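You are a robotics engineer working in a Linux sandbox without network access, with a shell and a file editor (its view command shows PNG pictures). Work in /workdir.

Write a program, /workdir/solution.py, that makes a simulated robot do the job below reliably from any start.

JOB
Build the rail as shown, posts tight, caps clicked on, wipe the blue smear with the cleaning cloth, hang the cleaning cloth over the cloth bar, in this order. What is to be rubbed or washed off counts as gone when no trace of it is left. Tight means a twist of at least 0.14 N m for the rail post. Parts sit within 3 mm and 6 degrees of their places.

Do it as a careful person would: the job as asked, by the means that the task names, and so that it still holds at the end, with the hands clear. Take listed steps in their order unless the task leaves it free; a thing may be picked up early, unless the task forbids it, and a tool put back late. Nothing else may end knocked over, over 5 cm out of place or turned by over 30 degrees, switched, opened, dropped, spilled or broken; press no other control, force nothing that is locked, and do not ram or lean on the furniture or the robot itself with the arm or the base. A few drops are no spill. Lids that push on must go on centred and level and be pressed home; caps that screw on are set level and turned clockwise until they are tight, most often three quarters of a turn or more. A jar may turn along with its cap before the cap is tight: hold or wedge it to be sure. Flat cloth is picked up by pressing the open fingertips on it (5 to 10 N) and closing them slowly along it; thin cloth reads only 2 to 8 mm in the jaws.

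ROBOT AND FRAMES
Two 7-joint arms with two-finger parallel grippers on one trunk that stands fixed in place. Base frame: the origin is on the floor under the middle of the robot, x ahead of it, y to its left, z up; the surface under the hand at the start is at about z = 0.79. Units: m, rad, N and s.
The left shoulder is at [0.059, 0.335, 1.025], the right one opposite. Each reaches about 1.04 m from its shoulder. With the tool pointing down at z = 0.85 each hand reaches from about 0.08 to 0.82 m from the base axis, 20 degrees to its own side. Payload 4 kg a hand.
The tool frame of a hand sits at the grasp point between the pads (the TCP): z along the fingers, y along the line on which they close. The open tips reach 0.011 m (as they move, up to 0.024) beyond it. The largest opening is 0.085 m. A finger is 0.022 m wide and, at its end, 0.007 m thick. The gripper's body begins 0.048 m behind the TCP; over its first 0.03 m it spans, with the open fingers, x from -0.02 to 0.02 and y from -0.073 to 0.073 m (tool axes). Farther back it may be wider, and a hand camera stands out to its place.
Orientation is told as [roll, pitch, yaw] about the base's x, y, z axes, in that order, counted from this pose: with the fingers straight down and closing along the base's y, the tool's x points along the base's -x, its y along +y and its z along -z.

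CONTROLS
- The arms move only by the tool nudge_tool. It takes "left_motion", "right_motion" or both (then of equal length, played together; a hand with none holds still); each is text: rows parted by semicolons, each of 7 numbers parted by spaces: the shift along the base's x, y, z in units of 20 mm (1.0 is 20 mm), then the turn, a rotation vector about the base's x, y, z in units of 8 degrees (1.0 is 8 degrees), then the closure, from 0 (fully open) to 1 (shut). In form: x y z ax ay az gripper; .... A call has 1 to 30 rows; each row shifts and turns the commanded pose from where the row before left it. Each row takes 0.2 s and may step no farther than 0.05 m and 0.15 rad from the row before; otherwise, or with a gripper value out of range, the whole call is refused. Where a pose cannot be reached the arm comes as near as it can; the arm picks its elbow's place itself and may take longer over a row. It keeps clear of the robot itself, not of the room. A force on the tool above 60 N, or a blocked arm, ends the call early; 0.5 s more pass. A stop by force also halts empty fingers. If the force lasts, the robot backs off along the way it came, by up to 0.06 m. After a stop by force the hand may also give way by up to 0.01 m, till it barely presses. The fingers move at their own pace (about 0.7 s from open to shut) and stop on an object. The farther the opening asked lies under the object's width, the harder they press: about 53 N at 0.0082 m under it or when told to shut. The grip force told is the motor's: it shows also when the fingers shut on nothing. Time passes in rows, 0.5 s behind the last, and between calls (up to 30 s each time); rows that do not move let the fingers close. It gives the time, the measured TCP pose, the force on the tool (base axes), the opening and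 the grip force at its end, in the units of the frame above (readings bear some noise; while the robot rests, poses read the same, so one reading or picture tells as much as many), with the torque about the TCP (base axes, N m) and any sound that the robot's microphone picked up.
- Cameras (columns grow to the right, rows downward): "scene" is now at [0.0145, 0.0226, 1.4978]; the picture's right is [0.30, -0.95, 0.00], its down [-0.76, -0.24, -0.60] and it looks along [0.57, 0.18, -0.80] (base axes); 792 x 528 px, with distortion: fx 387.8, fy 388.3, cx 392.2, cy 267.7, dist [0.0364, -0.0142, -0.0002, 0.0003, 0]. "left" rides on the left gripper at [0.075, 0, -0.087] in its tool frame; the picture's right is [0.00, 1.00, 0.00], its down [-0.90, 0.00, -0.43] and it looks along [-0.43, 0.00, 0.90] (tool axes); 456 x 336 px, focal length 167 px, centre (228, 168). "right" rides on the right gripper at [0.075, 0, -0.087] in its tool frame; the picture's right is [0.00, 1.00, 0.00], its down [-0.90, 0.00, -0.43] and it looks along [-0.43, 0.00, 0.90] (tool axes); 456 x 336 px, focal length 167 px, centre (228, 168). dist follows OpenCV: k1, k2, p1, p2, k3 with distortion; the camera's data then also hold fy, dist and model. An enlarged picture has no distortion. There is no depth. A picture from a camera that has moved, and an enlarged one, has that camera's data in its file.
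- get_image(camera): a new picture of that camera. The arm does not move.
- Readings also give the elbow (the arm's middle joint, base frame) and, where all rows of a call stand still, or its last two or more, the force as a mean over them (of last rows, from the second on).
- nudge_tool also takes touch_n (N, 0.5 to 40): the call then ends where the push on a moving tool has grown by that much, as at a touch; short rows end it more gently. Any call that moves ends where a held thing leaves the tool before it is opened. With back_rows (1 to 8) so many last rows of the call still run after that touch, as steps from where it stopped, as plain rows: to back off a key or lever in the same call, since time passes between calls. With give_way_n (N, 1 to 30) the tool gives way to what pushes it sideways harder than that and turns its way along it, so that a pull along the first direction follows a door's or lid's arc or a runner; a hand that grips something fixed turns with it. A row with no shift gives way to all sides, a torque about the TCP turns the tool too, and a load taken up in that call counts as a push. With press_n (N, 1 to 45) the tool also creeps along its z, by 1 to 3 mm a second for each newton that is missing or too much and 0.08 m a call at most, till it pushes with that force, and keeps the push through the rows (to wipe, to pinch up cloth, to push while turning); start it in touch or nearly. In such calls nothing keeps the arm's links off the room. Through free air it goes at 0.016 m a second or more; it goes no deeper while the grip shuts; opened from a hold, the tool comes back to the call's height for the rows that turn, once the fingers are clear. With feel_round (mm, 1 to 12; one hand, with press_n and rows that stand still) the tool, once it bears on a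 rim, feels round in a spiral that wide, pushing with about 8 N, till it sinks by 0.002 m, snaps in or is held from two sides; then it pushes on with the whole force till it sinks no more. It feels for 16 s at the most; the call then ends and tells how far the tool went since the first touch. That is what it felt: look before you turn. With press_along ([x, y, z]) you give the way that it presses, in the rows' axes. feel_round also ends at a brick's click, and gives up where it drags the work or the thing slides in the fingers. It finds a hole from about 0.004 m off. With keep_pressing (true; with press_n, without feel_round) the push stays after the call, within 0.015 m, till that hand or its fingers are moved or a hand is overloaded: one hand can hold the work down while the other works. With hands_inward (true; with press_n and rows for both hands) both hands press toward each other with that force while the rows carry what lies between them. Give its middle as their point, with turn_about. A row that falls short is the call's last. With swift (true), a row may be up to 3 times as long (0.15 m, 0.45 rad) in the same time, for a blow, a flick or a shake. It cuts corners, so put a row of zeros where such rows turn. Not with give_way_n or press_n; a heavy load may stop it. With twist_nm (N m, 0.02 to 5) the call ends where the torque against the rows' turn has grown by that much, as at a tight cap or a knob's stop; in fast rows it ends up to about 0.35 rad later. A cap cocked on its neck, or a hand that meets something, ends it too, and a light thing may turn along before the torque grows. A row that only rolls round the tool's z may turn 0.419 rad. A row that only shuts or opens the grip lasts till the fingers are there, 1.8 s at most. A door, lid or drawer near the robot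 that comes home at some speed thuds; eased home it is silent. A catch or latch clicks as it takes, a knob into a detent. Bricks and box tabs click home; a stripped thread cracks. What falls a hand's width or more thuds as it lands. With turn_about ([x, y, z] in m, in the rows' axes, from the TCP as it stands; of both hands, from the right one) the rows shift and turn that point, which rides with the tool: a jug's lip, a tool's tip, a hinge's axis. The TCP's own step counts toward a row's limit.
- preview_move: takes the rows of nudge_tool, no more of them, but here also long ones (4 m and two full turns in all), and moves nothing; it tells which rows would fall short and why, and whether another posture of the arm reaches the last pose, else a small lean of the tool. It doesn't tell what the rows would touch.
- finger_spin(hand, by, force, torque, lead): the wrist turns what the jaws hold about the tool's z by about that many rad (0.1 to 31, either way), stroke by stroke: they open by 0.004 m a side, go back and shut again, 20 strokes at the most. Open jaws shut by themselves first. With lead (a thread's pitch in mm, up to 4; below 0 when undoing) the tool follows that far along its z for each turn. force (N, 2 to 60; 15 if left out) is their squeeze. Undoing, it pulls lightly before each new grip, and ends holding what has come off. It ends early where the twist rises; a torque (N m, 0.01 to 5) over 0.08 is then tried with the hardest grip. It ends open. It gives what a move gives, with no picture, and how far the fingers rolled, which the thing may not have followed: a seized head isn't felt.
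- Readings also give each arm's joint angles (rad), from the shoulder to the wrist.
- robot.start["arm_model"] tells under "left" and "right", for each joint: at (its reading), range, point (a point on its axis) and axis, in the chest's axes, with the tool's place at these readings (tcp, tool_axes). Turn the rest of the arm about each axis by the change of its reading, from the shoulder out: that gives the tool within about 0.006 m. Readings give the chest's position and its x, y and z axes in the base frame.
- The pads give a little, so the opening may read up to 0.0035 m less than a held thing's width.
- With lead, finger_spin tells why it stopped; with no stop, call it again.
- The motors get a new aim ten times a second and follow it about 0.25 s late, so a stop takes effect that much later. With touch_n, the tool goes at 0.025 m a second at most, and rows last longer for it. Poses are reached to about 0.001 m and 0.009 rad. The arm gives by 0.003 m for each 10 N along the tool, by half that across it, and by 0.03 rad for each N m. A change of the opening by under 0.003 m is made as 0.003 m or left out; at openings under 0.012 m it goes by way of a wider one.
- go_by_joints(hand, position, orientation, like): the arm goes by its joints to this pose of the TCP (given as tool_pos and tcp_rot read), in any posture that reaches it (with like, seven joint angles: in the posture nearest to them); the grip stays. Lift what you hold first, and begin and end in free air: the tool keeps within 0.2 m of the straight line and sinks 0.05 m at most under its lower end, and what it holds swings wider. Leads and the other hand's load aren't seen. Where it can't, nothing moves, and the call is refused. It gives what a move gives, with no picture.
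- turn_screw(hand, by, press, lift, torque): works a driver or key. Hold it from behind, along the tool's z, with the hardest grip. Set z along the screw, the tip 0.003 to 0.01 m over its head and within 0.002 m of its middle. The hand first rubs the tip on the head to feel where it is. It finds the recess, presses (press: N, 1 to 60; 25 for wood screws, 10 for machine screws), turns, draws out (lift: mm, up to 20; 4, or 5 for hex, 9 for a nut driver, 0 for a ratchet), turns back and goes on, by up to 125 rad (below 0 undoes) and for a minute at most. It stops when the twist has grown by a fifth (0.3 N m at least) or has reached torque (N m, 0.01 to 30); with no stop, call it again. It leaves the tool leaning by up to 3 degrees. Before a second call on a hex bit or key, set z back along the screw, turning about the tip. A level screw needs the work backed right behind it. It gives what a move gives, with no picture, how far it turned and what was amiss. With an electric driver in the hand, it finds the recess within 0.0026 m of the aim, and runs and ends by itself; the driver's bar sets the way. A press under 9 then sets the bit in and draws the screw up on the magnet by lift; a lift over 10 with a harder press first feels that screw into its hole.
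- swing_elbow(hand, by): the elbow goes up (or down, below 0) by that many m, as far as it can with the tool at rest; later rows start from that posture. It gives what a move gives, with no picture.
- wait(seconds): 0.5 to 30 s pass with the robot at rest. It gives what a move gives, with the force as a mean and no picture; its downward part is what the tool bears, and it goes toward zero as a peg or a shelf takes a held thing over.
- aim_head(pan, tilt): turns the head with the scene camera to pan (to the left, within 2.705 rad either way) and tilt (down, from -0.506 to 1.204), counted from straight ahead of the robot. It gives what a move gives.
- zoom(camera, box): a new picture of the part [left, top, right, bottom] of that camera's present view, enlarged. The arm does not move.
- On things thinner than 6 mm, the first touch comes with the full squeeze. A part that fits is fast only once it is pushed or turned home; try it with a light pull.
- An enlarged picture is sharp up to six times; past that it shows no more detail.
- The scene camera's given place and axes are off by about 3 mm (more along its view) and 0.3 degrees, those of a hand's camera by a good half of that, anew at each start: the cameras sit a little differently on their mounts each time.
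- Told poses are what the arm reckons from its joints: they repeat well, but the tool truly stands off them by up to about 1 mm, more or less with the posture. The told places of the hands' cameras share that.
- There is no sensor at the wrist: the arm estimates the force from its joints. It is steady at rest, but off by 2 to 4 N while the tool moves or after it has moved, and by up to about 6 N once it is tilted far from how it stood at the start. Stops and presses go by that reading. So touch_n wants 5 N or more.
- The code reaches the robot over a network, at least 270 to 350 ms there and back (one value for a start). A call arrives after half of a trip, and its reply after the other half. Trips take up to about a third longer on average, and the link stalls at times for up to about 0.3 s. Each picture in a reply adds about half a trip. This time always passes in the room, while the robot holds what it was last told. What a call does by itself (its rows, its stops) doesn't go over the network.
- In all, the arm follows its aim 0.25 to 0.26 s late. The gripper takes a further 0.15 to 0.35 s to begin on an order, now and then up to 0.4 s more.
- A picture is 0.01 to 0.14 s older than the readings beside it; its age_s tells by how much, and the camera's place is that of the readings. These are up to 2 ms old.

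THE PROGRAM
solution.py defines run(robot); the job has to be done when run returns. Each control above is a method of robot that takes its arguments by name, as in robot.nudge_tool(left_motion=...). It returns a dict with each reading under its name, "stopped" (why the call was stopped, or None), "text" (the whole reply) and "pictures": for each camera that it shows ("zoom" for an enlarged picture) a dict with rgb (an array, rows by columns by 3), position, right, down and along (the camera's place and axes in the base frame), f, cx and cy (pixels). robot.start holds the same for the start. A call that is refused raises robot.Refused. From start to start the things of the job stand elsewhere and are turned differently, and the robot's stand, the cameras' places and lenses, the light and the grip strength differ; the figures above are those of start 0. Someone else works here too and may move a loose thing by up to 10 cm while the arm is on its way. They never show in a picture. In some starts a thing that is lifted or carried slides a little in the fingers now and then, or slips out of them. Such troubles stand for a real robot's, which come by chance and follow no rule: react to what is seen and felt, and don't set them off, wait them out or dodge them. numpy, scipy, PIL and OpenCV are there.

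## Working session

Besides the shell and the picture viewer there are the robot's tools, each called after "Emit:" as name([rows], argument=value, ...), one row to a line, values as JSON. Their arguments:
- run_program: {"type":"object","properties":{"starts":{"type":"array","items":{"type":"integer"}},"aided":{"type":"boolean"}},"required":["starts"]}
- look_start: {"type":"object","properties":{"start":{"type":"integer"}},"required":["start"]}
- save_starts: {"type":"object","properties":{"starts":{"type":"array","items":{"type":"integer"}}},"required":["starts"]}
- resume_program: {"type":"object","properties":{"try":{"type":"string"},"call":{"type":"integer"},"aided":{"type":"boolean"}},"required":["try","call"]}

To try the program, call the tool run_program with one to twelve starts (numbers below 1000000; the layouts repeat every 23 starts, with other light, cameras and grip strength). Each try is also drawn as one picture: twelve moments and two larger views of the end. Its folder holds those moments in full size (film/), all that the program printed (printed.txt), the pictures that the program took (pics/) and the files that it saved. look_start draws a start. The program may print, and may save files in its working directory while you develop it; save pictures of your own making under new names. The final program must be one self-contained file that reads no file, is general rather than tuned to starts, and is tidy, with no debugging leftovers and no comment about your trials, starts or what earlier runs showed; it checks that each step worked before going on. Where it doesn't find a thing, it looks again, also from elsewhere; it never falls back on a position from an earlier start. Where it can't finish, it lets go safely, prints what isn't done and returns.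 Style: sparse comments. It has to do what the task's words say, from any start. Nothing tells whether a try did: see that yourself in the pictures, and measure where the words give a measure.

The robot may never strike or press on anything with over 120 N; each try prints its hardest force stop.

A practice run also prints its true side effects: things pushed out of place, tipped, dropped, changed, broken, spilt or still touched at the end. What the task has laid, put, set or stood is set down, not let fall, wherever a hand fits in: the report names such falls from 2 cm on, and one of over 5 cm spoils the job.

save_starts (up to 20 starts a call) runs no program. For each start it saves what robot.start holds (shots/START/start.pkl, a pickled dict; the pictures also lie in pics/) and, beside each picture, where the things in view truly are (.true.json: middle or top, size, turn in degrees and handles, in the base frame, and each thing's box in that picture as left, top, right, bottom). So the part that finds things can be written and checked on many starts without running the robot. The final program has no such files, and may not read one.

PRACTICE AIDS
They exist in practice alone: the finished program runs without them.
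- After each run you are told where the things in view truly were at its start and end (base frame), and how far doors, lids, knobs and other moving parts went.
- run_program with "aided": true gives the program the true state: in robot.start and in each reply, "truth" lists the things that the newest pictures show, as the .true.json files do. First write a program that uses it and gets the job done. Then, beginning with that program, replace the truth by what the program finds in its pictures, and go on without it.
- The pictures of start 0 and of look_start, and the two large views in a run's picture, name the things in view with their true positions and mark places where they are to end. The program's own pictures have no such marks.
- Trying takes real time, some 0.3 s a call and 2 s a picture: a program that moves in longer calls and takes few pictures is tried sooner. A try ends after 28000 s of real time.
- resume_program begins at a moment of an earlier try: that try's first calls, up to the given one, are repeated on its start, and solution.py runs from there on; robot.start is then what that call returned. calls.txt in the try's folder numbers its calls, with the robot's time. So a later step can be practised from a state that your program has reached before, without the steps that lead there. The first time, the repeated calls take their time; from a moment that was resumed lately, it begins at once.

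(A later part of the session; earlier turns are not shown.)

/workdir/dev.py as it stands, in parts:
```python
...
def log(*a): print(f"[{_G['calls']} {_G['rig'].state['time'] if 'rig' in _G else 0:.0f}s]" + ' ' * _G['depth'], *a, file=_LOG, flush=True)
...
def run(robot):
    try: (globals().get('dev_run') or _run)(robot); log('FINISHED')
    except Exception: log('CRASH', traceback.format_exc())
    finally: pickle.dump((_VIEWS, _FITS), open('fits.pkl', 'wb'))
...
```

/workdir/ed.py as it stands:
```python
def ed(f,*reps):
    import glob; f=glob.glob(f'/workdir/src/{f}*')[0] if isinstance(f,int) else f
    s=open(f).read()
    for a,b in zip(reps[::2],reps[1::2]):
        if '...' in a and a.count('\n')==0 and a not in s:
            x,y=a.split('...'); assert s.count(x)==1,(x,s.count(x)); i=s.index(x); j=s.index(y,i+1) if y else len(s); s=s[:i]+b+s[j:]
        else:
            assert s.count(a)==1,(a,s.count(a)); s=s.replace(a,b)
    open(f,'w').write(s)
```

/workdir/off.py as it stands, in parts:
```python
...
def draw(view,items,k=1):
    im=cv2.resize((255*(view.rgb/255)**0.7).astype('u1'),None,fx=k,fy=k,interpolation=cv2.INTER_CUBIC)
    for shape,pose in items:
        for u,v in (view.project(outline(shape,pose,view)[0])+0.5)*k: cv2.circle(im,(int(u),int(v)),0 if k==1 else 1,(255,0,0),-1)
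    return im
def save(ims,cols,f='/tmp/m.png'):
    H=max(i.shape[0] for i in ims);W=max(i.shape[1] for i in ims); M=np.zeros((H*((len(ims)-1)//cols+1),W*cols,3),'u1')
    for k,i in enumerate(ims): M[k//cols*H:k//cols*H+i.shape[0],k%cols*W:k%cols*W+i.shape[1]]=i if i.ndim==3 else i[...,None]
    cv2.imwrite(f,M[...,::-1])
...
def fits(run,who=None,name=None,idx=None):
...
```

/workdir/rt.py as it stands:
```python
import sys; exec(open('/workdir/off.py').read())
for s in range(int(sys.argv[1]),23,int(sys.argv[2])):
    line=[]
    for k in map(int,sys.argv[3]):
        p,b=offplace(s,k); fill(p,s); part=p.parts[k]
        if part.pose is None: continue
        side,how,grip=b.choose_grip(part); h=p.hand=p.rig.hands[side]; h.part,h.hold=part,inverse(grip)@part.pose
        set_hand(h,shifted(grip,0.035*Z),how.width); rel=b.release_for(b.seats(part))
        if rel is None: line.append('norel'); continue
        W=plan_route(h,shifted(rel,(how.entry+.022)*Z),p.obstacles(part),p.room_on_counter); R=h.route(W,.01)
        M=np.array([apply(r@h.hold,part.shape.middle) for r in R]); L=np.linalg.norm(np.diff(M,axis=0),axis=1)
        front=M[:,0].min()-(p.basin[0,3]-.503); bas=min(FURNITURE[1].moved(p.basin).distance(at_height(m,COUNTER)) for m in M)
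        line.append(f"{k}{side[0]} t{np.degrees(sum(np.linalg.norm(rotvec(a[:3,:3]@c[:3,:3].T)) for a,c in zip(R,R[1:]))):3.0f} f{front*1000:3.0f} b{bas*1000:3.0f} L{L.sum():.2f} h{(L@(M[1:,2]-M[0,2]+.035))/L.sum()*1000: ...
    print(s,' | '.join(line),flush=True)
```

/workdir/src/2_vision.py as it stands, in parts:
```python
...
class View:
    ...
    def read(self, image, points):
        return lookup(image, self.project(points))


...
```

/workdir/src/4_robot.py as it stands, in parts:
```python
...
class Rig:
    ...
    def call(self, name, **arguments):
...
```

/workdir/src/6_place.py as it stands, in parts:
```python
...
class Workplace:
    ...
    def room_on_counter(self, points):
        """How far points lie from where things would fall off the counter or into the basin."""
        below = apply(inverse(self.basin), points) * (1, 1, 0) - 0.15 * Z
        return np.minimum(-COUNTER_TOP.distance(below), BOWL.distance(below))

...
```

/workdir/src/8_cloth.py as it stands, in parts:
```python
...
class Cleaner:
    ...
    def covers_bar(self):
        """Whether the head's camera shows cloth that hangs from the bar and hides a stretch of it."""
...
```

Emit:
run_program(starts=[19,40,92,93,94,95,97,99,104,105,106,113])

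```text
start 19: the program ran to its end; ended at 10 s after 5 calls; force stops 0; side effects: none; picture: runs/026_start19/film.png
truly, at the start (base frame, m): rail foot middle [0.419, -0.016, 0.804], turned 84.0 degrees; cloth bar middle [0.319, 0.46, 0.814], turned -88.0 degrees; drip tray middle [0.383, 0.461, 0.807], turned -88.0 degrees; rail post middle [0.449, 0.393, 0.899], turned -88.0 degrees; end cap middle [0.499, 0.462, 0.798], turned 164.0 degrees; rail post middle [0.451, 0.323, 0.899], turned -88.0 degrees; end cap middle [0.454, 0.616, 0.806], turned 133.0 degrees; cleaning cloth middle [0.764, -0.351, 0.808], its own corners [[0.797, -0.363, 0.801], [0.784, -0.387, 0.812], [0.721, -0.375, 0.81], [0.714, -0.362, 0.798]], 15% lying open; blue smear middle [0.655, -0.335, 0.794], turned -90.0 degrees; parts board middle [0.389, 0.462, 0.801], turned -88.0 degrees
truly, at the end (base frame, m): rail foot middle [0.419, -0.016, 0.804], turned 84.0 degrees; cloth bar middle [0.319, 0.46, 0.814], turned -88.0 degrees; drip tray middle [0.383, 0.461, 0.807], turned -88.0 degrees; rail post middle [0.449, 0.393, 0.899], turned -88.0 degrees; end cap middle [0.499, 0.462, 0.798], turned 164.0 degrees; rail post middle [0.451, 0.323, 0.899], turned -88.0 degrees; end cap middle [0.454, 0.616, 0.806], turned 133.0 degrees; cleaning cloth middle [0.764, -0.351, 0.808], its own corners [[0.797, -0.363, 0.801], [0.784, -0.387, 0.812], [0.721, -0.375, 0.81], [0.714, -0.362, 0.798]], 15% lying open; blue smear middle [0.655, -0.335, 0.794], turned -90.0 degrees; parts board middle [0.389, 0.462, 0.801], turned -88.0 degrees

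start 40: the program ran to its end; ended at 11 s after 5 calls; force stops 0; side effects: none; picture: runs/026_start40/film.png
truly, at the start (base frame, m): rail foot middle [0.513, 0.053, 0.804], turned -80.0 degrees; cloth bar middle [0.419, 0.508, 0.814], turned -88.0 degrees; drip tray middle [0.483, 0.509, 0.807], turned -88.0 degrees; rail post middle [0.549, 0.441, 0.899], turned -88.0 degrees; end cap middle [0.556, 0.609, 0.806], turned -68.0 degrees; rail post middle [0.551, 0.371, 0.899], turned -88.0 degrees; end cap middle [0.557, 0.499, 0.806], turned 62.0 degrees; cleaning cloth middle [0.864, -0.301, 0.808], its own corners [[0.897, -0.313, 0.801], [0.884, -0.337, 0.812], [0.821, -0.325, 0.81], [0.814, -0.312, 0.798]], 15% lying open; blue smear middle [0.755, -0.285, 0.794], turned -90.0 degrees; parts board middle [0.489, 0.51, 0.801], turned -88.0 degrees
truly, at the end (base frame, m): rail foot middle [0.513, 0.053, 0.804], turned -80.0 degrees; cloth bar middle [0.419, 0.508, 0.814], turned -88.0 degrees; drip tray middle [0.483, 0.509, 0.807], turned -88.0 degrees; rail post middle [0.549, 0.441, 0.899], turned -88.0 degrees; end cap middle [0.556, 0.609, 0.806], turned -68.0 degrees; rail post middle [0.551, 0.371, 0.899], turned -88.0 degrees; end cap middle [0.557, 0.499, 0.806], turned 62.0 degrees; cleaning cloth middle [0.864, -0.301, 0.808], its own corners [[0.897, -0.313, 0.801], [0.884, -0.337, 0.812], [0.821, -0.325, 0.81], [0.814, -0.312, 0.798]], 15% lying open; blue smear middle [0.755, -0.285, 0.794], turned -90.0 degrees; parts board middle [0.489, 0.51, 0.801], turned -88.0 degrees

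start 92: the program ran to its end; ended at 11 s after 5 calls; force stops 0; side effects: none; picture: runs/026_start92/film.png
truly, at the start (base frame, m): rail foot middle [0.428, 0.052, 0.804], turned -82.0 degrees; cloth bar middle [0.33, 0.51, 0.814], turned -90.0 degrees; drip tray middle [0.394, 0.51, 0.807], turned -90.0 degrees; rail post middle [0.458, 0.44, 0.899], turned -90.0 degrees; end cap middle [0.482, 0.483, 0.806], turned -96.0 degrees; rail post middle [0.458, 0.37, 0.899], turned -90.0 degrees; end cap middle [0.286, 0.539, 0.798], turned 90.0 degrees; cleaning cloth middle [0.764, -0.301, 0.808], its own corners [[0.797, -0.313, 0.801], [0.784, -0.337, 0.812], [0.721, -0.325, 0.81], [0.714, -0.312, 0.798]], 15% lying open; blue smear middle [0.655, -0.285, 0.794], turned -90.0 degrees; parts board middle [0.4, 0.51, 0.801], turned -90.0 degrees
truly, at the end (base frame, m): rail foot middle [0.428, 0.052, 0.804], turned -82.0 degrees; cloth bar middle [0.33, 0.51, 0.814], turned -90.0 degrees; drip tray middle [0.394, 0.51, 0.807], turned -90.0 degrees; rail post middle [0.458, 0.44, 0.899], turned -90.0 degrees; end cap middle [0.482, 0.483, 0.806], turned -96.0 degrees; rail post middle [0.458, 0.37, 0.899], turned -90.0 degrees; end cap middle [0.286, 0.539, 0.798], turned 90.0 degrees; cleaning cloth middle [0.764, -0.301, 0.808], its own corners [[0.797, -0.313, 0.801], [0.784, -0.337, 0.812], [0.721, -0.325, 0.81], [0.714, -0.312, 0.798]], 15% lying open; blue smear middle [0.655, -0.285, 0.794], turned -90.0 degrees; parts board middle [0.4, 0.51, 0.801], turned -90.0 degrees

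start 93: the program ran to its end; ended at 11 s after 5 calls; force stops 0; side effects: none; picture: runs/026_start93/film.png
truly, at the start (base frame, m): rail foot middle [0.402, -0.063, 0.804], turned 94.0 degrees; cloth bar middle [0.321, 0.407, 0.814], turned -89.0 degrees; drip tray middle [0.385, 0.408, 0.807], turned -89.0 degrees; rail post middle [0.451, 0.34, 0.899], turned -89.0 degrees; end cap middle [0.497, 0.553, 0.802], turned -94.0 degrees; rail post middle [0.452, 0.27, 0.899], turned -89.0 degrees; end cap middle [0.494, 0.426, 0.803], turned -96.0 degrees; cleaning cloth middle [0.764, -0.401, 0.808], its own corners [[0.797, -0.413, 0.801], [0.784, -0.437, 0.812], [0.721, -0.425, 0.81], [0.714, -0.411, 0.798]], 15% lying open; blue smear middle [0.655, -0.385, 0.794], turned -90.0 degrees; parts board middle [0.391, 0.409, 0.801], turned -89.0 degrees
truly, at the end (base frame, m): rail foot middle [0.402, -0.063, 0.804], turned 94.0 degrees; cloth bar middle [0.321, 0.407, 0.814], turned -89.0 degrees; drip tray middle [0.385, 0.408, 0.807], turned -89.0 degrees; rail post middle [0.451, 0.34, 0.899], turned -89.0 degrees; end cap middle [0.497, 0.553, 0.802], turned -94.0 degrees; rail post middle [0.452, 0.27, 0.899], turned -89.0 degrees; end cap middle [0.494, 0.426, 0.803], turned -96.0 degrees; cleaning cloth middle [0.764, -0.401, 0.808], its own corners [[0.797, -0.413, 0.801], [0.784, -0.437, 0.812], [0.721, -0.425, 0.81], [0.714, -0.411, 0.798]], 15% lying open; blue smear middle [0.655, -0.385, 0.794], turned -90.0 degrees; parts board middle [0.391, 0.409, 0.801], turned -89.0 degrees

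start 94: the program ran to its end; ended at 11 s after 5 calls; force stops 0; side effects: none; picture: runs/026_start94/film.png
truly, at the start (base frame, m): rail foot middle [0.417, -0.119, 0.804], turned -94.0 degrees; cloth bar middle [0.33, 0.36, 0.814], turned -90.0 degrees; drip tray middle [0.394, 0.36, 0.807], turned -90.0 degrees; rail post middle [0.458, 0.29, 0.899], turned -90.0 degrees; end cap middle [0.481, 0.452, 0.806], turned -4.0 degrees; rail post middle [0.458, 0.22, 0.899], turned -90.0 degrees; end cap middle [0.463, 0.174, 0.806], turned 149.0 degrees; cleaning cloth middle [0.764, -0.451, 0.808], its own corners [[0.797, -0.463, 0.801], [0.784, -0.487, 0.812], [0.721, -0.475, 0.81], [0.714, -0.462, 0.798]], 15% lying open; blue smear middle [0.655, -0.435, 0.794], turned -90.0 degrees; parts board middle [0.4, 0.36, 0.801], turned -90.0 degrees; sponge middle [0.6, 0.485, 0.806]
truly, at the end (base frame, m): rail foot middle [0.417, -0.119, 0.804], turned -94.0 degrees; cloth bar middle [0.33, 0.36, 0.814], turned -90.0 degrees; drip tray middle [0.394, 0.36, 0.807], turned -90.0 degrees; rail post middle [0.458, 0.29, 0.899], turned -90.0 degrees; end cap middle [0.481, 0.452, 0.806], turned -4.0 degrees; rail post middle [0.458, 0.22, 0.899], turned -90.0 degrees; end cap middle [0.463, 0.174, 0.806], turned 149.0 degrees; cleaning cloth middle [0.764, -0.451, 0.808], its own corners [[0.797, -0.463, 0.801], [0.784, -0.487, 0.812], [0.721, -0.475, 0.81], [0.714, -0.462, 0.798]], 15% lying open; blue smear middle [0.655, -0.435, 0.794], turned -90.0 degrees; parts board middle [0.4, 0.36, 0.801], turned -90.0 degrees; sponge middle [0.6, 0.485, 0.806]

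start 95: the program ran to its end; ended at 11 s after 5 calls; force stops 0; side effects: none; picture: runs/026_start95/film.png
truly, at the start (base frame, m): rail foot middle [0.45, -0.102, 0.804], turned -71.0 degrees; cloth bar middle [0.388, 0.354, 0.814], turned -88.0 degrees; drip tray middle [0.452, 0.356, 0.807], turned -88.0 degrees; rail post middle [0.518, 0.288, 0.899], turned -88.0 degrees; end cap middle [0.559, 0.176, 0.806], turned 98.0 degrees; rail post middle [0.521, 0.218, 0.899], turned -88.0 degrees; end cap middle [0.562, 0.376, 0.803], turned -45.0 degrees; cleaning cloth middle [0.814, -0.451, 0.808], its own corners [[0.847, -0.463, 0.801], [0.834, -0.487, 0.812], [0.771, -0.475, 0.81], [0.764, -0.462, 0.798]], 15% lying open; blue smear middle [0.705, -0.435, 0.794], turned -90.0 degrees; parts board middle [0.458, 0.356, 0.801], turned -88.0 degrees
truly, at the end (base frame, m): rail foot middle [0.45, -0.102, 0.804], turned -71.0 degrees; cloth bar middle [0.388, 0.354, 0.814], turned -88.0 degrees; drip tray middle [0.452, 0.356, 0.807], turned -88.0 degrees; rail post middle [0.518, 0.288, 0.899], turned -88.0 degrees; end cap middle [0.559, 0.176, 0.806], turned 98.0 degrees; rail post middle [0.521, 0.218, 0.899], turned -88.0 degrees; end cap middle [0.562, 0.376, 0.803], turned -45.0 degrees; cleaning cloth middle [0.814, -0.451, 0.808], its own corners [[0.847, -0.463, 0.801], [0.834, -0.487, 0.812], [0.771, -0.475, 0.81], [0.764, -0.462, 0.798]], 15% lying open; blue smear middle [0.705, -0.435, 0.794], turned -90.0 degrees; parts board middle [0.458, 0.356, 0.801], turned -88.0 degrees

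start 97: the program ran to its end; ended at 12 s after 5 calls; force stops 0; side effects: none; picture: runs/026_start97/film.png
truly, at the start (base frame, m): rail foot middle [0.457, -0.122, 0.804], turned 97.0 degrees; cloth bar middle [0.38, 0.36, 0.814], turned -90.0 degrees; drip tray middle [0.444, 0.36, 0.807], turned -90.0 degrees; rail post middle [0.508, 0.29, 0.899], turned -90.0 degrees; end cap middle [0.562, 0.321, 0.798], turned -141.0 degrees; rail post middle [0.508, 0.22, 0.899], turned -90.0 degrees; end cap middle [0.465, 0.192, 0.806], turned 167.0 degrees; cleaning cloth middle [0.814, -0.451, 0.808], its own corners [[0.847, -0.463, 0.801], [0.834, -0.487, 0.812], [0.771, -0.475, 0.81], [0.764, -0.462, 0.798]], 15% lying open; blue smear middle [0.705, -0.435, 0.794], turned -90.0 degrees; parts board middle [0.45, 0.36, 0.801], turned -90.0 degrees
truly, at the end (base frame, m): rail foot middle [0.457, -0.122, 0.804], turned 97.0 degrees; cloth bar middle [0.38, 0.36, 0.814], turned -90.0 degrees; drip tray middle [0.444, 0.36, 0.807], turned -90.0 degrees; rail post middle [0.508, 0.29, 0.899], turned -90.0 degrees; end cap middle [0.562, 0.321, 0.798], turned -141.0 degrees; rail post middle [0.508, 0.22, 0.899], turned -90.0 degrees; end cap middle [0.465, 0.192, 0.806], turned 167.0 degrees; cleaning cloth middle [0.814, -0.451, 0.808], its own corners [[0.847, -0.463, 0.801], [0.834, -0.487, 0.812], [0.771, -0.475, 0.81], [0.764, -0.462, 0.798]], 15% lying open; blue smear middle [0.705, -0.435, 0.794], turned -90.0 degrees; parts board middle [0.45, 0.36, 0.801], turned -90.0 degrees

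start 99: the program ran to its end; ended at 11 s after 5 calls; force stops 0; side effects: none; picture: runs/026_start99/film.png
truly, at the start (base frame, m): rail foot middle [0.463, -0.01, 0.804], turned -102.0 degrees; cloth bar middle [0.38, 0.46, 0.814], turned -90.0 degrees; drip tray middle [0.444, 0.46, 0.807], turned -90.0 degrees; rail post middle [0.508, 0.39, 0.899], turned -90.0 degrees; end cap middle [0.339, 0.411, 0.798], turned 114.0 degrees; rail post middle [0.508, 0.32, 0.899], turned -90.0 degrees; end cap middle [0.481, 0.246, 0.803], turned -71.0 degrees; cleaning cloth middle [0.814, -0.351, 0.808], its own corners [[0.847, -0.363, 0.801], [0.834, -0.387, 0.812], [0.771, -0.375, 0.81], [0.764, -0.361, 0.798]], 15% lying open; blue smear middle [0.705, -0.335, 0.794], turned -90.0 degrees; parts board middle [0.45, 0.46, 0.801], turned -90.0 degrees
truly, at the end (base frame, m): rail foot middle [0.463, -0.01, 0.804], turned -102.0 degrees; cloth bar middle [0.38, 0.46, 0.814], turned -90.0 degrees; drip tray middle [0.444, 0.46, 0.807], turned -90.0 degrees; rail post middle [0.508, 0.39, 0.899], turned -90.0 degrees; end cap middle [0.339, 0.411, 0.798], turned 114.0 degrees; rail post middle [0.508, 0.32, 0.899], turned -90.0 degrees; end cap middle [0.481, 0.246, 0.803], turned -71.0 degrees; cleaning cloth middle [0.814, -0.351, 0.808], its own corners [[0.847, -0.363, 0.801], [0.834, -0.387, 0.812], [0.771, -0.375, 0.81], [0.764, -0.361, 0.798]], 15% lying open; blue smear middle [0.705, -0.335, 0.794], turned -90.0 degrees; parts board middle [0.45, 0.46, 0.801], turned -90.0 degrees

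start 104: the program ran to its end; ended at 11 s after 5 calls; force stops 0; side effects: none; picture: runs/026_start104/film.png
truly, at the start (base frame, m): rail foot middle [0.435, -0.057, 0.804], turned -94.0 degrees; cloth bar middle [0.324, 0.402, 0.814], turned -87.0 degrees; drip tray middle [0.387, 0.406, 0.807], turned -87.0 degrees; rail post middle [0.455, 0.34, 0.899], turned -87.0 degrees; end cap middle [0.47, 0.196, 0.803], turned -134.0 degrees; rail post middle [0.459, 0.27, 0.899], turned -87.0 degrees; cleaning cloth middle [0.764, -0.401, 0.808], its own corners [[0.797, -0.413, 0.801], [0.784, -0.437, 0.812], [0.721, -0.425, 0.81], [0.714, -0.411, 0.798]], 15% lying open; blue smear middle [0.655, -0.385, 0.794], turned -90.0 degrees; parts board middle [0.393, 0.406, 0.801], turned -87.0 degrees
truly, at the end (base frame, m): rail foot middle [0.435, -0.057, 0.804], turned -94.0 degrees; cloth bar middle [0.324, 0.402, 0.814], turned -87.0 degrees; drip tray middle [0.387, 0.406, 0.807], turned -87.0 degrees; rail post middle [0.455, 0.34, 0.899], turned -87.0 degrees; end cap middle [0.47, 0.196, 0.803], turned -134.0 degrees; rail post middle [0.459, 0.27, 0.899], turned -87.0 degrees; cleaning cloth middle [0.764, -0.401, 0.808], its own corners [[0.797, -0.413, 0.801], [0.784, -0.437, 0.812], [0.721, -0.425, 0.81], [0.714, -0.411, 0.798]], 15% lying open; blue smear middle [0.655, -0.385, 0.794], turned -90.0 degrees; parts board middle [0.393, 0.406, 0.801], turned -87.0 degrees

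start 105: the program ran to its end; ended at 11 s after 5 calls; force stops 0; side effects: none; picture: runs/026_start105/film.png
truly, at the start (base frame, m): rail foot middle [0.386, -0.073, 0.804], turned -105.0 degrees; cloth bar middle [0.333, 0.411, 0.814], turned -91.0 degrees; drip tray middle [0.397, 0.41, 0.807], turned -91.0 degrees; rail post middle [0.46, 0.339, 0.899], turned -91.0 degrees; end cap middle [0.49, 0.222, 0.806], turned -10.0 degrees; rail post middle [0.459, 0.269, 0.899], turned -91.0 degrees; end cap middle [0.391, 0.247, 0.806], turned -80.0 degrees; cleaning cloth middle [0.764, -0.401, 0.808], its own corners [[0.797, -0.413, 0.801], [0.784, -0.437, 0.812], [0.721, -0.425, 0.81], [0.714, -0.412, 0.798]], 15% lying open; blue smear middle [0.655, -0.385, 0.794], turned -90.0 degrees; parts board middle [0.403, 0.41, 0.801], turned -91.0 degrees
truly, at the end (base frame, m): rail foot middle [0.386, -0.073, 0.804], turned -105.0 degrees; cloth bar middle [0.333, 0.411, 0.814], turned -91.0 degrees; drip tray middle [0.397, 0.41, 0.807], turned -91.0 degrees; rail post middle [0.46, 0.339, 0.899], turned -91.0 degrees; end cap middle [0.49, 0.222, 0.806], turned -10.0 degrees; rail post middle [0.459, 0.269, 0.899], turned -91.0 degrees; end cap middle [0.391, 0.247, 0.806], turned -80.0 degrees; cleaning cloth middle [0.764, -0.401, 0.808], its own corners [[0.797, -0.413, 0.801], [0.784, -0.437, 0.812], [0.721, -0.425, 0.81], [0.714, -0.412, 0.798]], 15% lying open; blue smear middle [0.655, -0.385, 0.794], turned -90.0 degrees; parts board middle [0.403, 0.41, 0.801], turned -91.0 degrees

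start 106: the program ran to its end; ended at 11 s after 5 calls; force stops 0; side effects: none; picture: runs/026_start106/film.png
truly, at the start (base frame, m): rail foot middle [0.333, -0.128, 0.804], turned -102.0 degrees; cloth bar middle [0.269, 0.359, 0.814], turned -89.0 degrees; drip tray middle [0.333, 0.36, 0.807], turned -89.0 degrees; rail post middle [0.398, 0.292, 0.899], turned -89.0 degrees; end cap middle [0.445, 0.421, 0.798], turned -54.0 degrees; rail post middle [0.4, 0.222, 0.899], turned -89.0 degrees; end cap middle [0.371, 0.145, 0.803], turned 151.0 degrees; cleaning cloth middle [0.714, -0.451, 0.808], its own corners [[0.747, -0.463, 0.801], [0.734, -0.487, 0.812], [0.671, -0.475, 0.81], [0.664, -0.462, 0.798]], 15% lying open; blue smear middle [0.605, -0.435, 0.794], turned -90.0 degrees; parts board middle [0.339, 0.36, 0.801], turned -89.0 degrees
truly, at the end (base frame, m): rail foot middle [0.333, -0.128, 0.804], turned -102.0 degrees; cloth bar middle [0.269, 0.359, 0.814], turned -89.0 degrees; drip tray middle [0.333, 0.36, 0.807], turned -89.0 degrees; rail post middle [0.398, 0.292, 0.899], turned -89.0 degrees; end cap middle [0.445, 0.421, 0.798], turned -54.0 degrees; rail post middle [0.4, 0.222, 0.899], turned -89.0 degrees; end cap middle [0.371, 0.145, 0.803], turned 151.0 degrees; cleaning cloth middle [0.714, -0.451, 0.808], its own corners [[0.747, -0.463, 0.801], [0.734, -0.487, 0.812], [0.671, -0.475, 0.81], [0.664, -0.462, 0.798]], 15% lying open; blue smear middle [0.605, -0.435, 0.794], turned -90.0 degrees; parts board middle [0.339, 0.36, 0.801], turned -89.0 degrees

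start 113: the program ran to its end; ended at 12 s after 5 calls; force stops 0; side effects: none; picture: runs/026_start113/film.png
truly, at the start (base frame, m): rail foot middle [0.406, -0.039, 0.804], turned -80.0 degrees; cloth bar middle [0.329, 0.41, 0.814], turned -89.0 degrees; drip tray middle [0.393, 0.412, 0.807], turned -89.0 degrees; rail post middle [0.459, 0.343, 0.899], turned -89.0 degrees; end cap middle [0.482, 0.465, 0.806], turned -6.0 degrees; rail post middle [0.46, 0.273, 0.899], turned -89.0 degrees; end cap middle [0.506, 0.304, 0.803], turned 155.0 degrees; cleaning cloth middle [0.764, -0.401, 0.808], its own corners [[0.797, -0.413, 0.801], [0.784, -0.437, 0.812], [0.721, -0.425, 0.81], [0.714, -0.411, 0.798]], 15% lying open; blue smear middle [0.655, -0.385, 0.794], turned -90.0 degrees; parts board middle [0.399, 0.412, 0.801], turned -89.0 degrees
truly, at the end (base frame, m): rail foot middle [0.406, -0.039, 0.804], turned -80.0 degrees; cloth bar middle [0.329, 0.41, 0.814], turned -89.0 degrees; drip tray middle [0.393, 0.412, 0.807], turned -89.0 degrees; rail post middle [0.459, 0.343, 0.899], turned -89.0 degrees; end cap middle [0.482, 0.465, 0.806], turned -6.0 degrees; rail post middle [0.46, 0.273, 0.899], turned -89.0 degrees; end cap middle [0.506, 0.304, 0.803], turned 155.0 degrees; cleaning cloth middle [0.764, -0.401, 0.808], its own corners [[0.797, -0.413, 0.801], [0.784, -0.437, 0.812], [0.721, -0.425, 0.81], [0.714, -0.411, 0.798]], 15% lying open; blue smear middle [0.655, -0.385, 0.794], turned -90.0 degrees; parts board middle [0.399, 0.412, 0.801], turned -89.0 degrees
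```

```bash
cd /workdir && tail -14 runs/026_start19/log.txt | cut -c1-160
```

```text
  File "solution.py", line 998, in plan_route
    options = [(cost(waypoints), waypoints) for waypoints in options]
                ~~~~^^^^^^^^^^^
  File "solution.py", line 979, in cost
    risk = 25 * (points[..., 2] - path[:, 2].min() + 0.03) * np.clip(5 - 50 * room_on_counter(points), 1, 8)
                                                                              ~~~~~~~~~~~~~~~^^^^^^^^
  File "solution.py", line 1057, in room_on_counter
    below = apply(inverse(self.basin), points) * (1, 1, 0) - 0.15 * Z
                  ~~~~~~~^^^^^^^^^^^^
  File "solution.py", line 49, in inverse
    return frame(-pose[:3, :3].T @ pose[:3, 3], pose[:3, :3].T)
                  ~~~~^^^^^^^^
TypeError: 'NoneType' object is not subscriptable
```

```bash
cd /workdir && python3 - <<'E'
from ed import ed
ed(5,'        points = np.linspace(path[:-1], path[1:], 9)...    def blocked','''        lengths, points = np.linalg.norm(np.diff(path, axis=0), axis=1), np.linspace(path[:-1], path[1:], 9)
        if hand.part:
            fall = points[..., 2] - path[:, 2].min() + 0.03
            lengths *= 1 + 25 * (fall * np.clip(5 - 50 * room_on_counter(points), 1, 8)).mean(0)
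        return lengths.sum() + 0.01 * len(waypoints)

''')
ed('dev.py',"except Exception: log('CRASH', traceback.format_exc())","except Exception: log('CRASH', traceback.format_exc()); raise")
E
./mk dev.py; python3 rt.py 0 12 03
```

```text
1884 solution.py
0 0l t  8 f 76 b 94 L0.57 h 52 | 3l t  8 f 72 b 94 L0.67 h193
12 0l t  7 f 70 b 87 L0.58 h 52 | 3l t  7 f 66 b 87 L0.71 h 76
```

Emit:
run_program(starts=[19,40])

```text
start 19: the program ran to its end; ended at 872 s after 436 calls; force stops 0; side effects: none; picture: runs/027_start19/film.png
truly, at the start (base frame, m): rail foot middle [0.419, -0.016, 0.804], turned 84.0 degrees; cloth bar middle [0.319, 0.46, 0.814], turned -88.0 degrees; drip tray middle [0.383, 0.461, 0.807], turned -88.0 degrees; rail post middle [0.449, 0.393, 0.899], turned -88.0 degrees; end cap middle [0.499, 0.462, 0.798], turned 164.0 degrees; rail post middle [0.451, 0.323, 0.899], turned -88.0 degrees; end cap middle [0.454, 0.616, 0.806], turned 133.0 degrees; cleaning cloth middle [0.764, -0.351, 0.808], its own corners [[0.797, -0.363, 0.801], [0.784, -0.387, 0.812], [0.721, -0.375, 0.81], [0.714, -0.362, 0.798]], 15% lying open; blue smear middle [0.655, -0.335, 0.794], turned -90.0 degrees; parts board middle [0.389, 0.462, 0.801], turned -88.0 degrees
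truly, at the end (base frame, m): rail foot middle [0.419, -0.016, 0.804], turned 84.0 degrees; cloth bar middle [0.419, -0.016, 0.99], turned -96.0 degrees; drip tray middle [0.419, -0.016, 0.807], turned -96.0 degrees; rail post middle [0.438, 0.169, 0.906], turned -110.0 degrees; end cap middle [0.438, 0.169, 1.005], turned 88.0 degrees; rail post middle [0.399, -0.201, 0.906], turned -134.0 degrees; end cap middle [0.399, -0.201, 1.005], turned 18.0 degrees; cleaning cloth middle [0.415, -0.036, 0.958], its own corners [[0.433, -0.023, 0.869], [0.431, -0.03, 0.977], [0.408, -0.036, 0.962], [0.456, -0.093, 0.881]], 11% lying open; blue smear middle [0.655, -0.335, 0.794], turned -90.0 degrees; parts board middle [0.389, 0.462, 0.801], turned -88.0 degrees
truly, parts that move: right mirror door turns from 0 (shut) to 105 (open) degrees: 0 at the start, 0 to 0 on the way, 0 at the end; top drawer slides from 0 (shut) to 420 (open) mm: 0 at the start, 0 to 0 on the way, 0 at the end; flip plug turns from 0 (shut) to 90 (open) degrees: 90 at the start, 90 to 90 on the way, 90 at the end; right cupboard door turns from 0 (shut) to 100 (open) degrees: 0 at the start, 0 to 0 on the way, 0 at the end; middle drawer slides from 0 (shut) to 420 (open) mm: 0 at the start, 0 to 0 on the way, 0 at the end; tap lever turns from 0 (shut) to 24 (open) degrees: -0 at the start, -0 to -0 on the way, -0 at the end
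The rail is built, the smear is wiped off and the cloth hangs over the bar.

start 40: the program ran to its end; ended at 872 s after 451 calls; force stops 0; side effects: none; picture: runs/027_start40/film.png
truly, at the start (base frame, m): rail foot middle [0.513, 0.053, 0.804], turned -80.0 degrees; cloth bar middle [0.419, 0.508, 0.814], turned -88.0 degrees; drip tray middle [0.483, 0.509, 0.807], turned -88.0 degrees; rail post middle [0.549, 0.441, 0.899], turned -88.0 degrees; end cap middle [0.556, 0.609, 0.806], turned -68.0 degrees; rail post middle [0.551, 0.371, 0.899], turned -88.0 degrees; end cap middle [0.557, 0.499, 0.806], turned 62.0 degrees; cleaning cloth middle [0.864, -0.301, 0.808], its own corners [[0.897, -0.313, 0.801], [0.884, -0.337, 0.812], [0.821, -0.325, 0.81], [0.814, -0.312, 0.798]], 15% lying open; blue smear middle [0.755, -0.285, 0.794], turned -90.0 degrees; parts board middle [0.489, 0.51, 0.801], turned -88.0 degrees
truly, at the end (base frame, m): rail foot middle [0.512, 0.054, 0.804], turned -81.0 degrees; cloth bar middle [0.513, 0.054, 0.99], turned -81.0 degrees; drip tray middle [0.513, 0.054, 0.807], turned -81.0 degrees; rail post middle [0.482, 0.237, 0.906], turned -109.0 degrees; end cap middle [0.482, 0.237, 1.005], turned -110.0 degrees; rail post middle [0.542, -0.13, 0.906], turned -139.0 degrees; end cap middle [0.542, -0.13, 1.005], turned 42.0 degrees; cleaning cloth middle [0.515, 0.039, 0.925], its own corners [[0.503, 0.077, 0.842], [0.506, 0.05, 0.841], [0.51, -0.016, 0.854], [0.538, 0.009, 0.837]], 6% lying open; blue smear middle [0.755, -0.285, 0.794], turned -90.0 degrees; parts board middle [0.489, 0.51, 0.801], turned -88.0 degrees
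truly, parts that move: top drawer slides from 0 (shut) to 420 (open) mm: 0 at the start, 0 to 0 on the way, 0 at the end; middle drawer slides from 0 (shut) to 420 (open) mm: 0 at the start, 0 to 0 on the way, 0 at the end; flip plug turns from 0 (shut) to 90 (open) degrees: 90 at the start, 90 to 90 on the way, 90 at the end; right cupboard door turns from 0 (shut) to 100 (open) degrees: 0 at the start, 0 to 0 on the way, 0 at the end; tap lever turns from 0 (shut) to 24 (open) degrees: -0 at the start, -0 to -0 on the way, -0 at the end
The rail is built, the smear is wiped off and the cloth hangs over the bar.
```

```bash
cd /workdir && ./sb 027; n=$(grep -n "take_cloth" runs/027_start19/log.txt | head -1| cut -d: -f1); ./lg 027_start19 $n 2000 170; ls runs/027_start19/film
```

```text
== runs/027_start19
== runs/027_start40
[419 838s] take_cloth
[420 841s]  ~ nudge r (622.9 -336.3 959.0 yaw 0.3 tilt 165.6) w0.0500 g0.0 
[421 843s]  ~ nudge r (798.4 -290.8 874.4 yaw -0.1 tilt 157.4) w0.0500 g0.1  (x1)
[422 846s]  ~ nudge r (798.5 -291.4 823.4 yaw -0.1 tilt 157.2) w0.0500 g0.8 {'touch_n': 6.0}
[422 846s]  ! stopped in row 12 (right hand): the force on the tool changed by as much as was asked
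[423 848s]  ~ nudge r (798.9 -292.2 827.0 yaw 0.1 tilt 156.8) w0.0101 g47.2 
[425 853s]  ~ nudge r (700.5 -291.6 1100.9 yaw -0.2 tilt 145.7) w0.0095 g45.4  (x2)
[425 853s] drape
[425 853s]  fit#61 measured rail foot v0 (418.7 -16.3 790.0 yaw -95.9 tilt 0.0) d=[0. 0. 0.] q=0.00
[427 853s]  fit#62 measured rail foot v2 (418.4 -16.0 790.0 yaw -96.0 tilt 0.0) d=[-0.3  0.3 -0. ] q=0.64
[428 858s]  ~ nudge r (487.9 -29.7 1134.6 yaw 83.7 tilt 165.6) w0.0088 g41.7 
[428 858s]  fit#63 measured rail foot v0 (418.4 -16.0 790.0 yaw -96.0 tilt 0.0) d=[0. 0. 0.] q=0.00
[430 858s]  fit#64 measured rail foot v2 (418.4 -16.0 790.0 yaw -96.0 tilt 0.0) d=[ 0.1 -0.  -0. ] q=0.62
[431 858s]  cloth#65 4248 [ 0.486  -0.0472  1.0317] [ 0.4785 -0.1188  0.9312] [0.4931 0.0205 1.1132]
[432 862s]  ~ nudge r (360.8 11.3 1120.3 yaw 84.6 tilt 174.1) w0.0088 g41.6 
[435 871s]  ~ nudge r (418.5 -319.4 1129.8 yaw 2.3 tilt 180.0) w0.0301 g0.0  (x3)
[435 871s]  covers_bar
[436 871s]   cloth#66 4828 [ 0.4166 -0.0336  0.9419] [ 0.4095 -0.1015  0.854 ] [0.4242 0.0397 1.018 ]
[436 871s]   fit#67 covers_bar cloth bar v1 (418.7 -15.8 990.8 yaw -96.2 tilt 0.1) d=[0.  0.2 0.8] q=0.19
[436 871s]   -> True
[436 871s] FINISHED
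00_0s.png
01_26s.png
02_49s.png
03_84s.png
04_108s.png
05_143s.png
06_177s.png
07_222s.png
08_384s.png
09_584s.png
10_723s.png
11_872s.png
```

View /workdir/runs/027_start19/film.png

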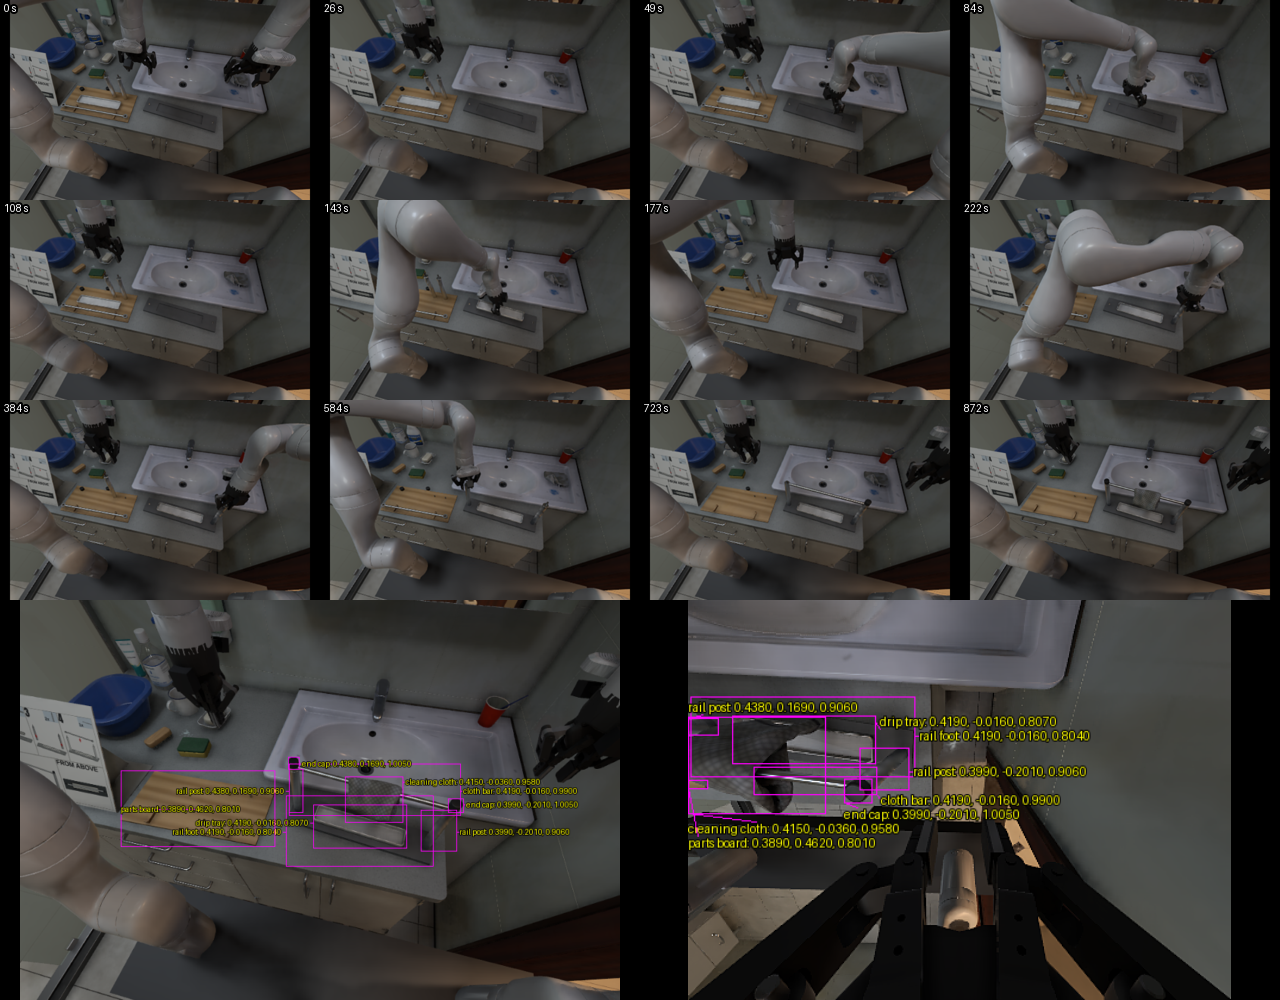

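```bash
cd /workdir && for f in runs/02[127]_start*/log.txt; do w=$(grep -B1 "\] drape" $f | head -1 | grep -o " w0[0-9.]*"); c=$(grep -A12 "\] drape" $f | grep "cloth#" | head -1 | sed 's/.*cloth#[0-9]* //'); p=$(grep -A6 "take_cloth" $f | grep touch_n | head -1 | grep -o "([^)]*)"); [ -n "$w" ] && echo "$(basename $(dirname $f)) $w $p $(echo $c | tr -d '[]' | awk '{print $1,$7}')"; done; ls runs/027_start19/pics | tail -6; python3 - <<'E'
exec(open('/workdir/off.py').read())
ims=[]
for f in list(fits('027_start19',['cloth']))[-4:]:
    ims.append(cv2.resize(draw(f['views'][0],[]),(600,400)))
save(ims,2)
E
```

```text
021_start11  w0.0081 (796.4 -434.9 825.6 yaw 0.1 tilt 156.7) 5292 0.9451
021_start12  w0.0076 (793.6 -333.6 826.6 yaw 0.2 tilt 156.9) 4366 0.9191
021_start13  w0.0084 (790.6 -331.3 826.9 yaw 0.6 tilt 157.0) 3868 0.9498
021_start14  w0.0087 (739.5 -382.6 826.3 yaw 0.0 tilt 162.4) 4154 0.9411
021_start16  w0.0088 (889.8 -283.5 826.8 yaw 0.1 tilt 150.8) 4240 0.9259
021_start21  w0.0083 (792.9 -334.6 826.5 yaw -0.3 tilt 157.0) 4268 0.9523
021_start22  w0.0084 (891.9 -280.5 826.3 yaw 0.1 tilt 151.1) 4412 0.9333
021_start7  w0.0085 (838.6 -283.7 826.6 yaw 0.1 tilt 151.1) 4205 0.9301
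022_start10  w0.0085 (838.7 -385.5 827.4 yaw 0.1 tilt 151.2) 3935 0.9553
022_start11  w0.0089 (791.5 -430.9 827.2 yaw 0.0 tilt 157.2) 5095 0.9162
022_start15  w0.0092 (745.7 -279.3 826.5 yaw 0.2 tilt 163.0) 4525 0.9333
022_start16  w0.0088 (891.5 -282.0 825.9 yaw 0.4 tilt 151.1) 4358 0.9236
022_start18  w0.0088 (839.0 -334.8 827.2 yaw 0.2 tilt 150.7) 4774 0.9338
022_start20  w0.0084 (841.3 -331.1 827.6 yaw 0.2 tilt 151.3) 5572 0.9217
022_start4  w0.0084 (836.2 -232.7 826.7 yaw 0.2 tilt 151.0) 4659 0.9191
022_start40  w0.0076 (893.3 -225.4 827.8 yaw 0.2 tilt 151.2) 4778 0.925
022_start6  w0.0077 (846.1 -389.3 825.3 yaw 0.1 tilt 151.4) 3602 0.9591
022_start8  w0.0087 (787.5 -331.6 827.6 yaw 0.2 tilt 156.9) 4212 0.9408
022_start9  w0.0088 (790.4 -333.2 826.8 yaw 0.0 tilt 156.9) 4122 0.96
027_start19  w0.0095 (798.5 -291.4 823.4 yaw -0.1 tilt 157.2) 4248 0.9312
027_start40  w0.0080 (888.5 -227.5 827.2 yaw -0.0 tilt 151.0) 4454 0.9316
474_zoom.json
474_zoom.png
475_zoom.json
475_zoom.png
480_zoom.json
480_zoom.png
```

View /tmp/m.png

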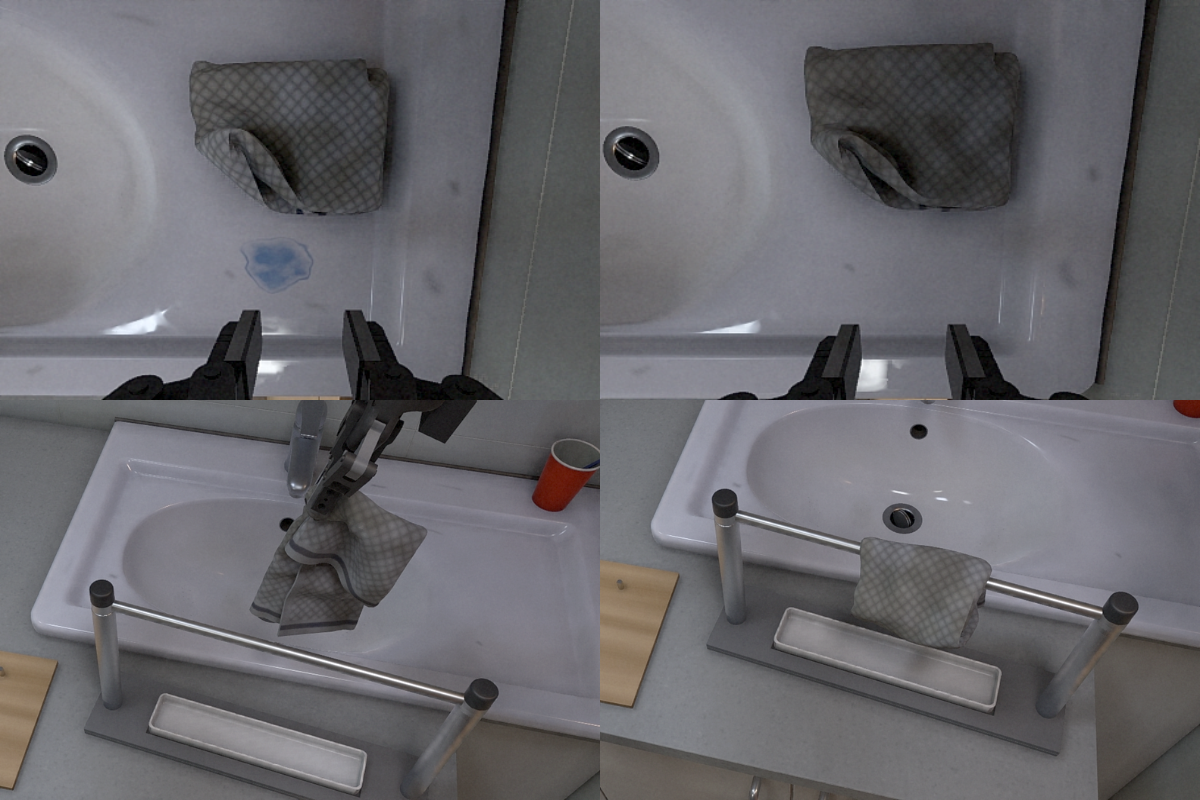

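```bash
cd /workdir && python3 - <<'E'
from ed import ed
ed(8,'        self.hung = self.covers_bar()\n','        self.rig.call("wait", seconds=4)\n        self.hung = self.covers_bar()\n')
E
./mk dev.py
```

```text
1885 solution.py
```

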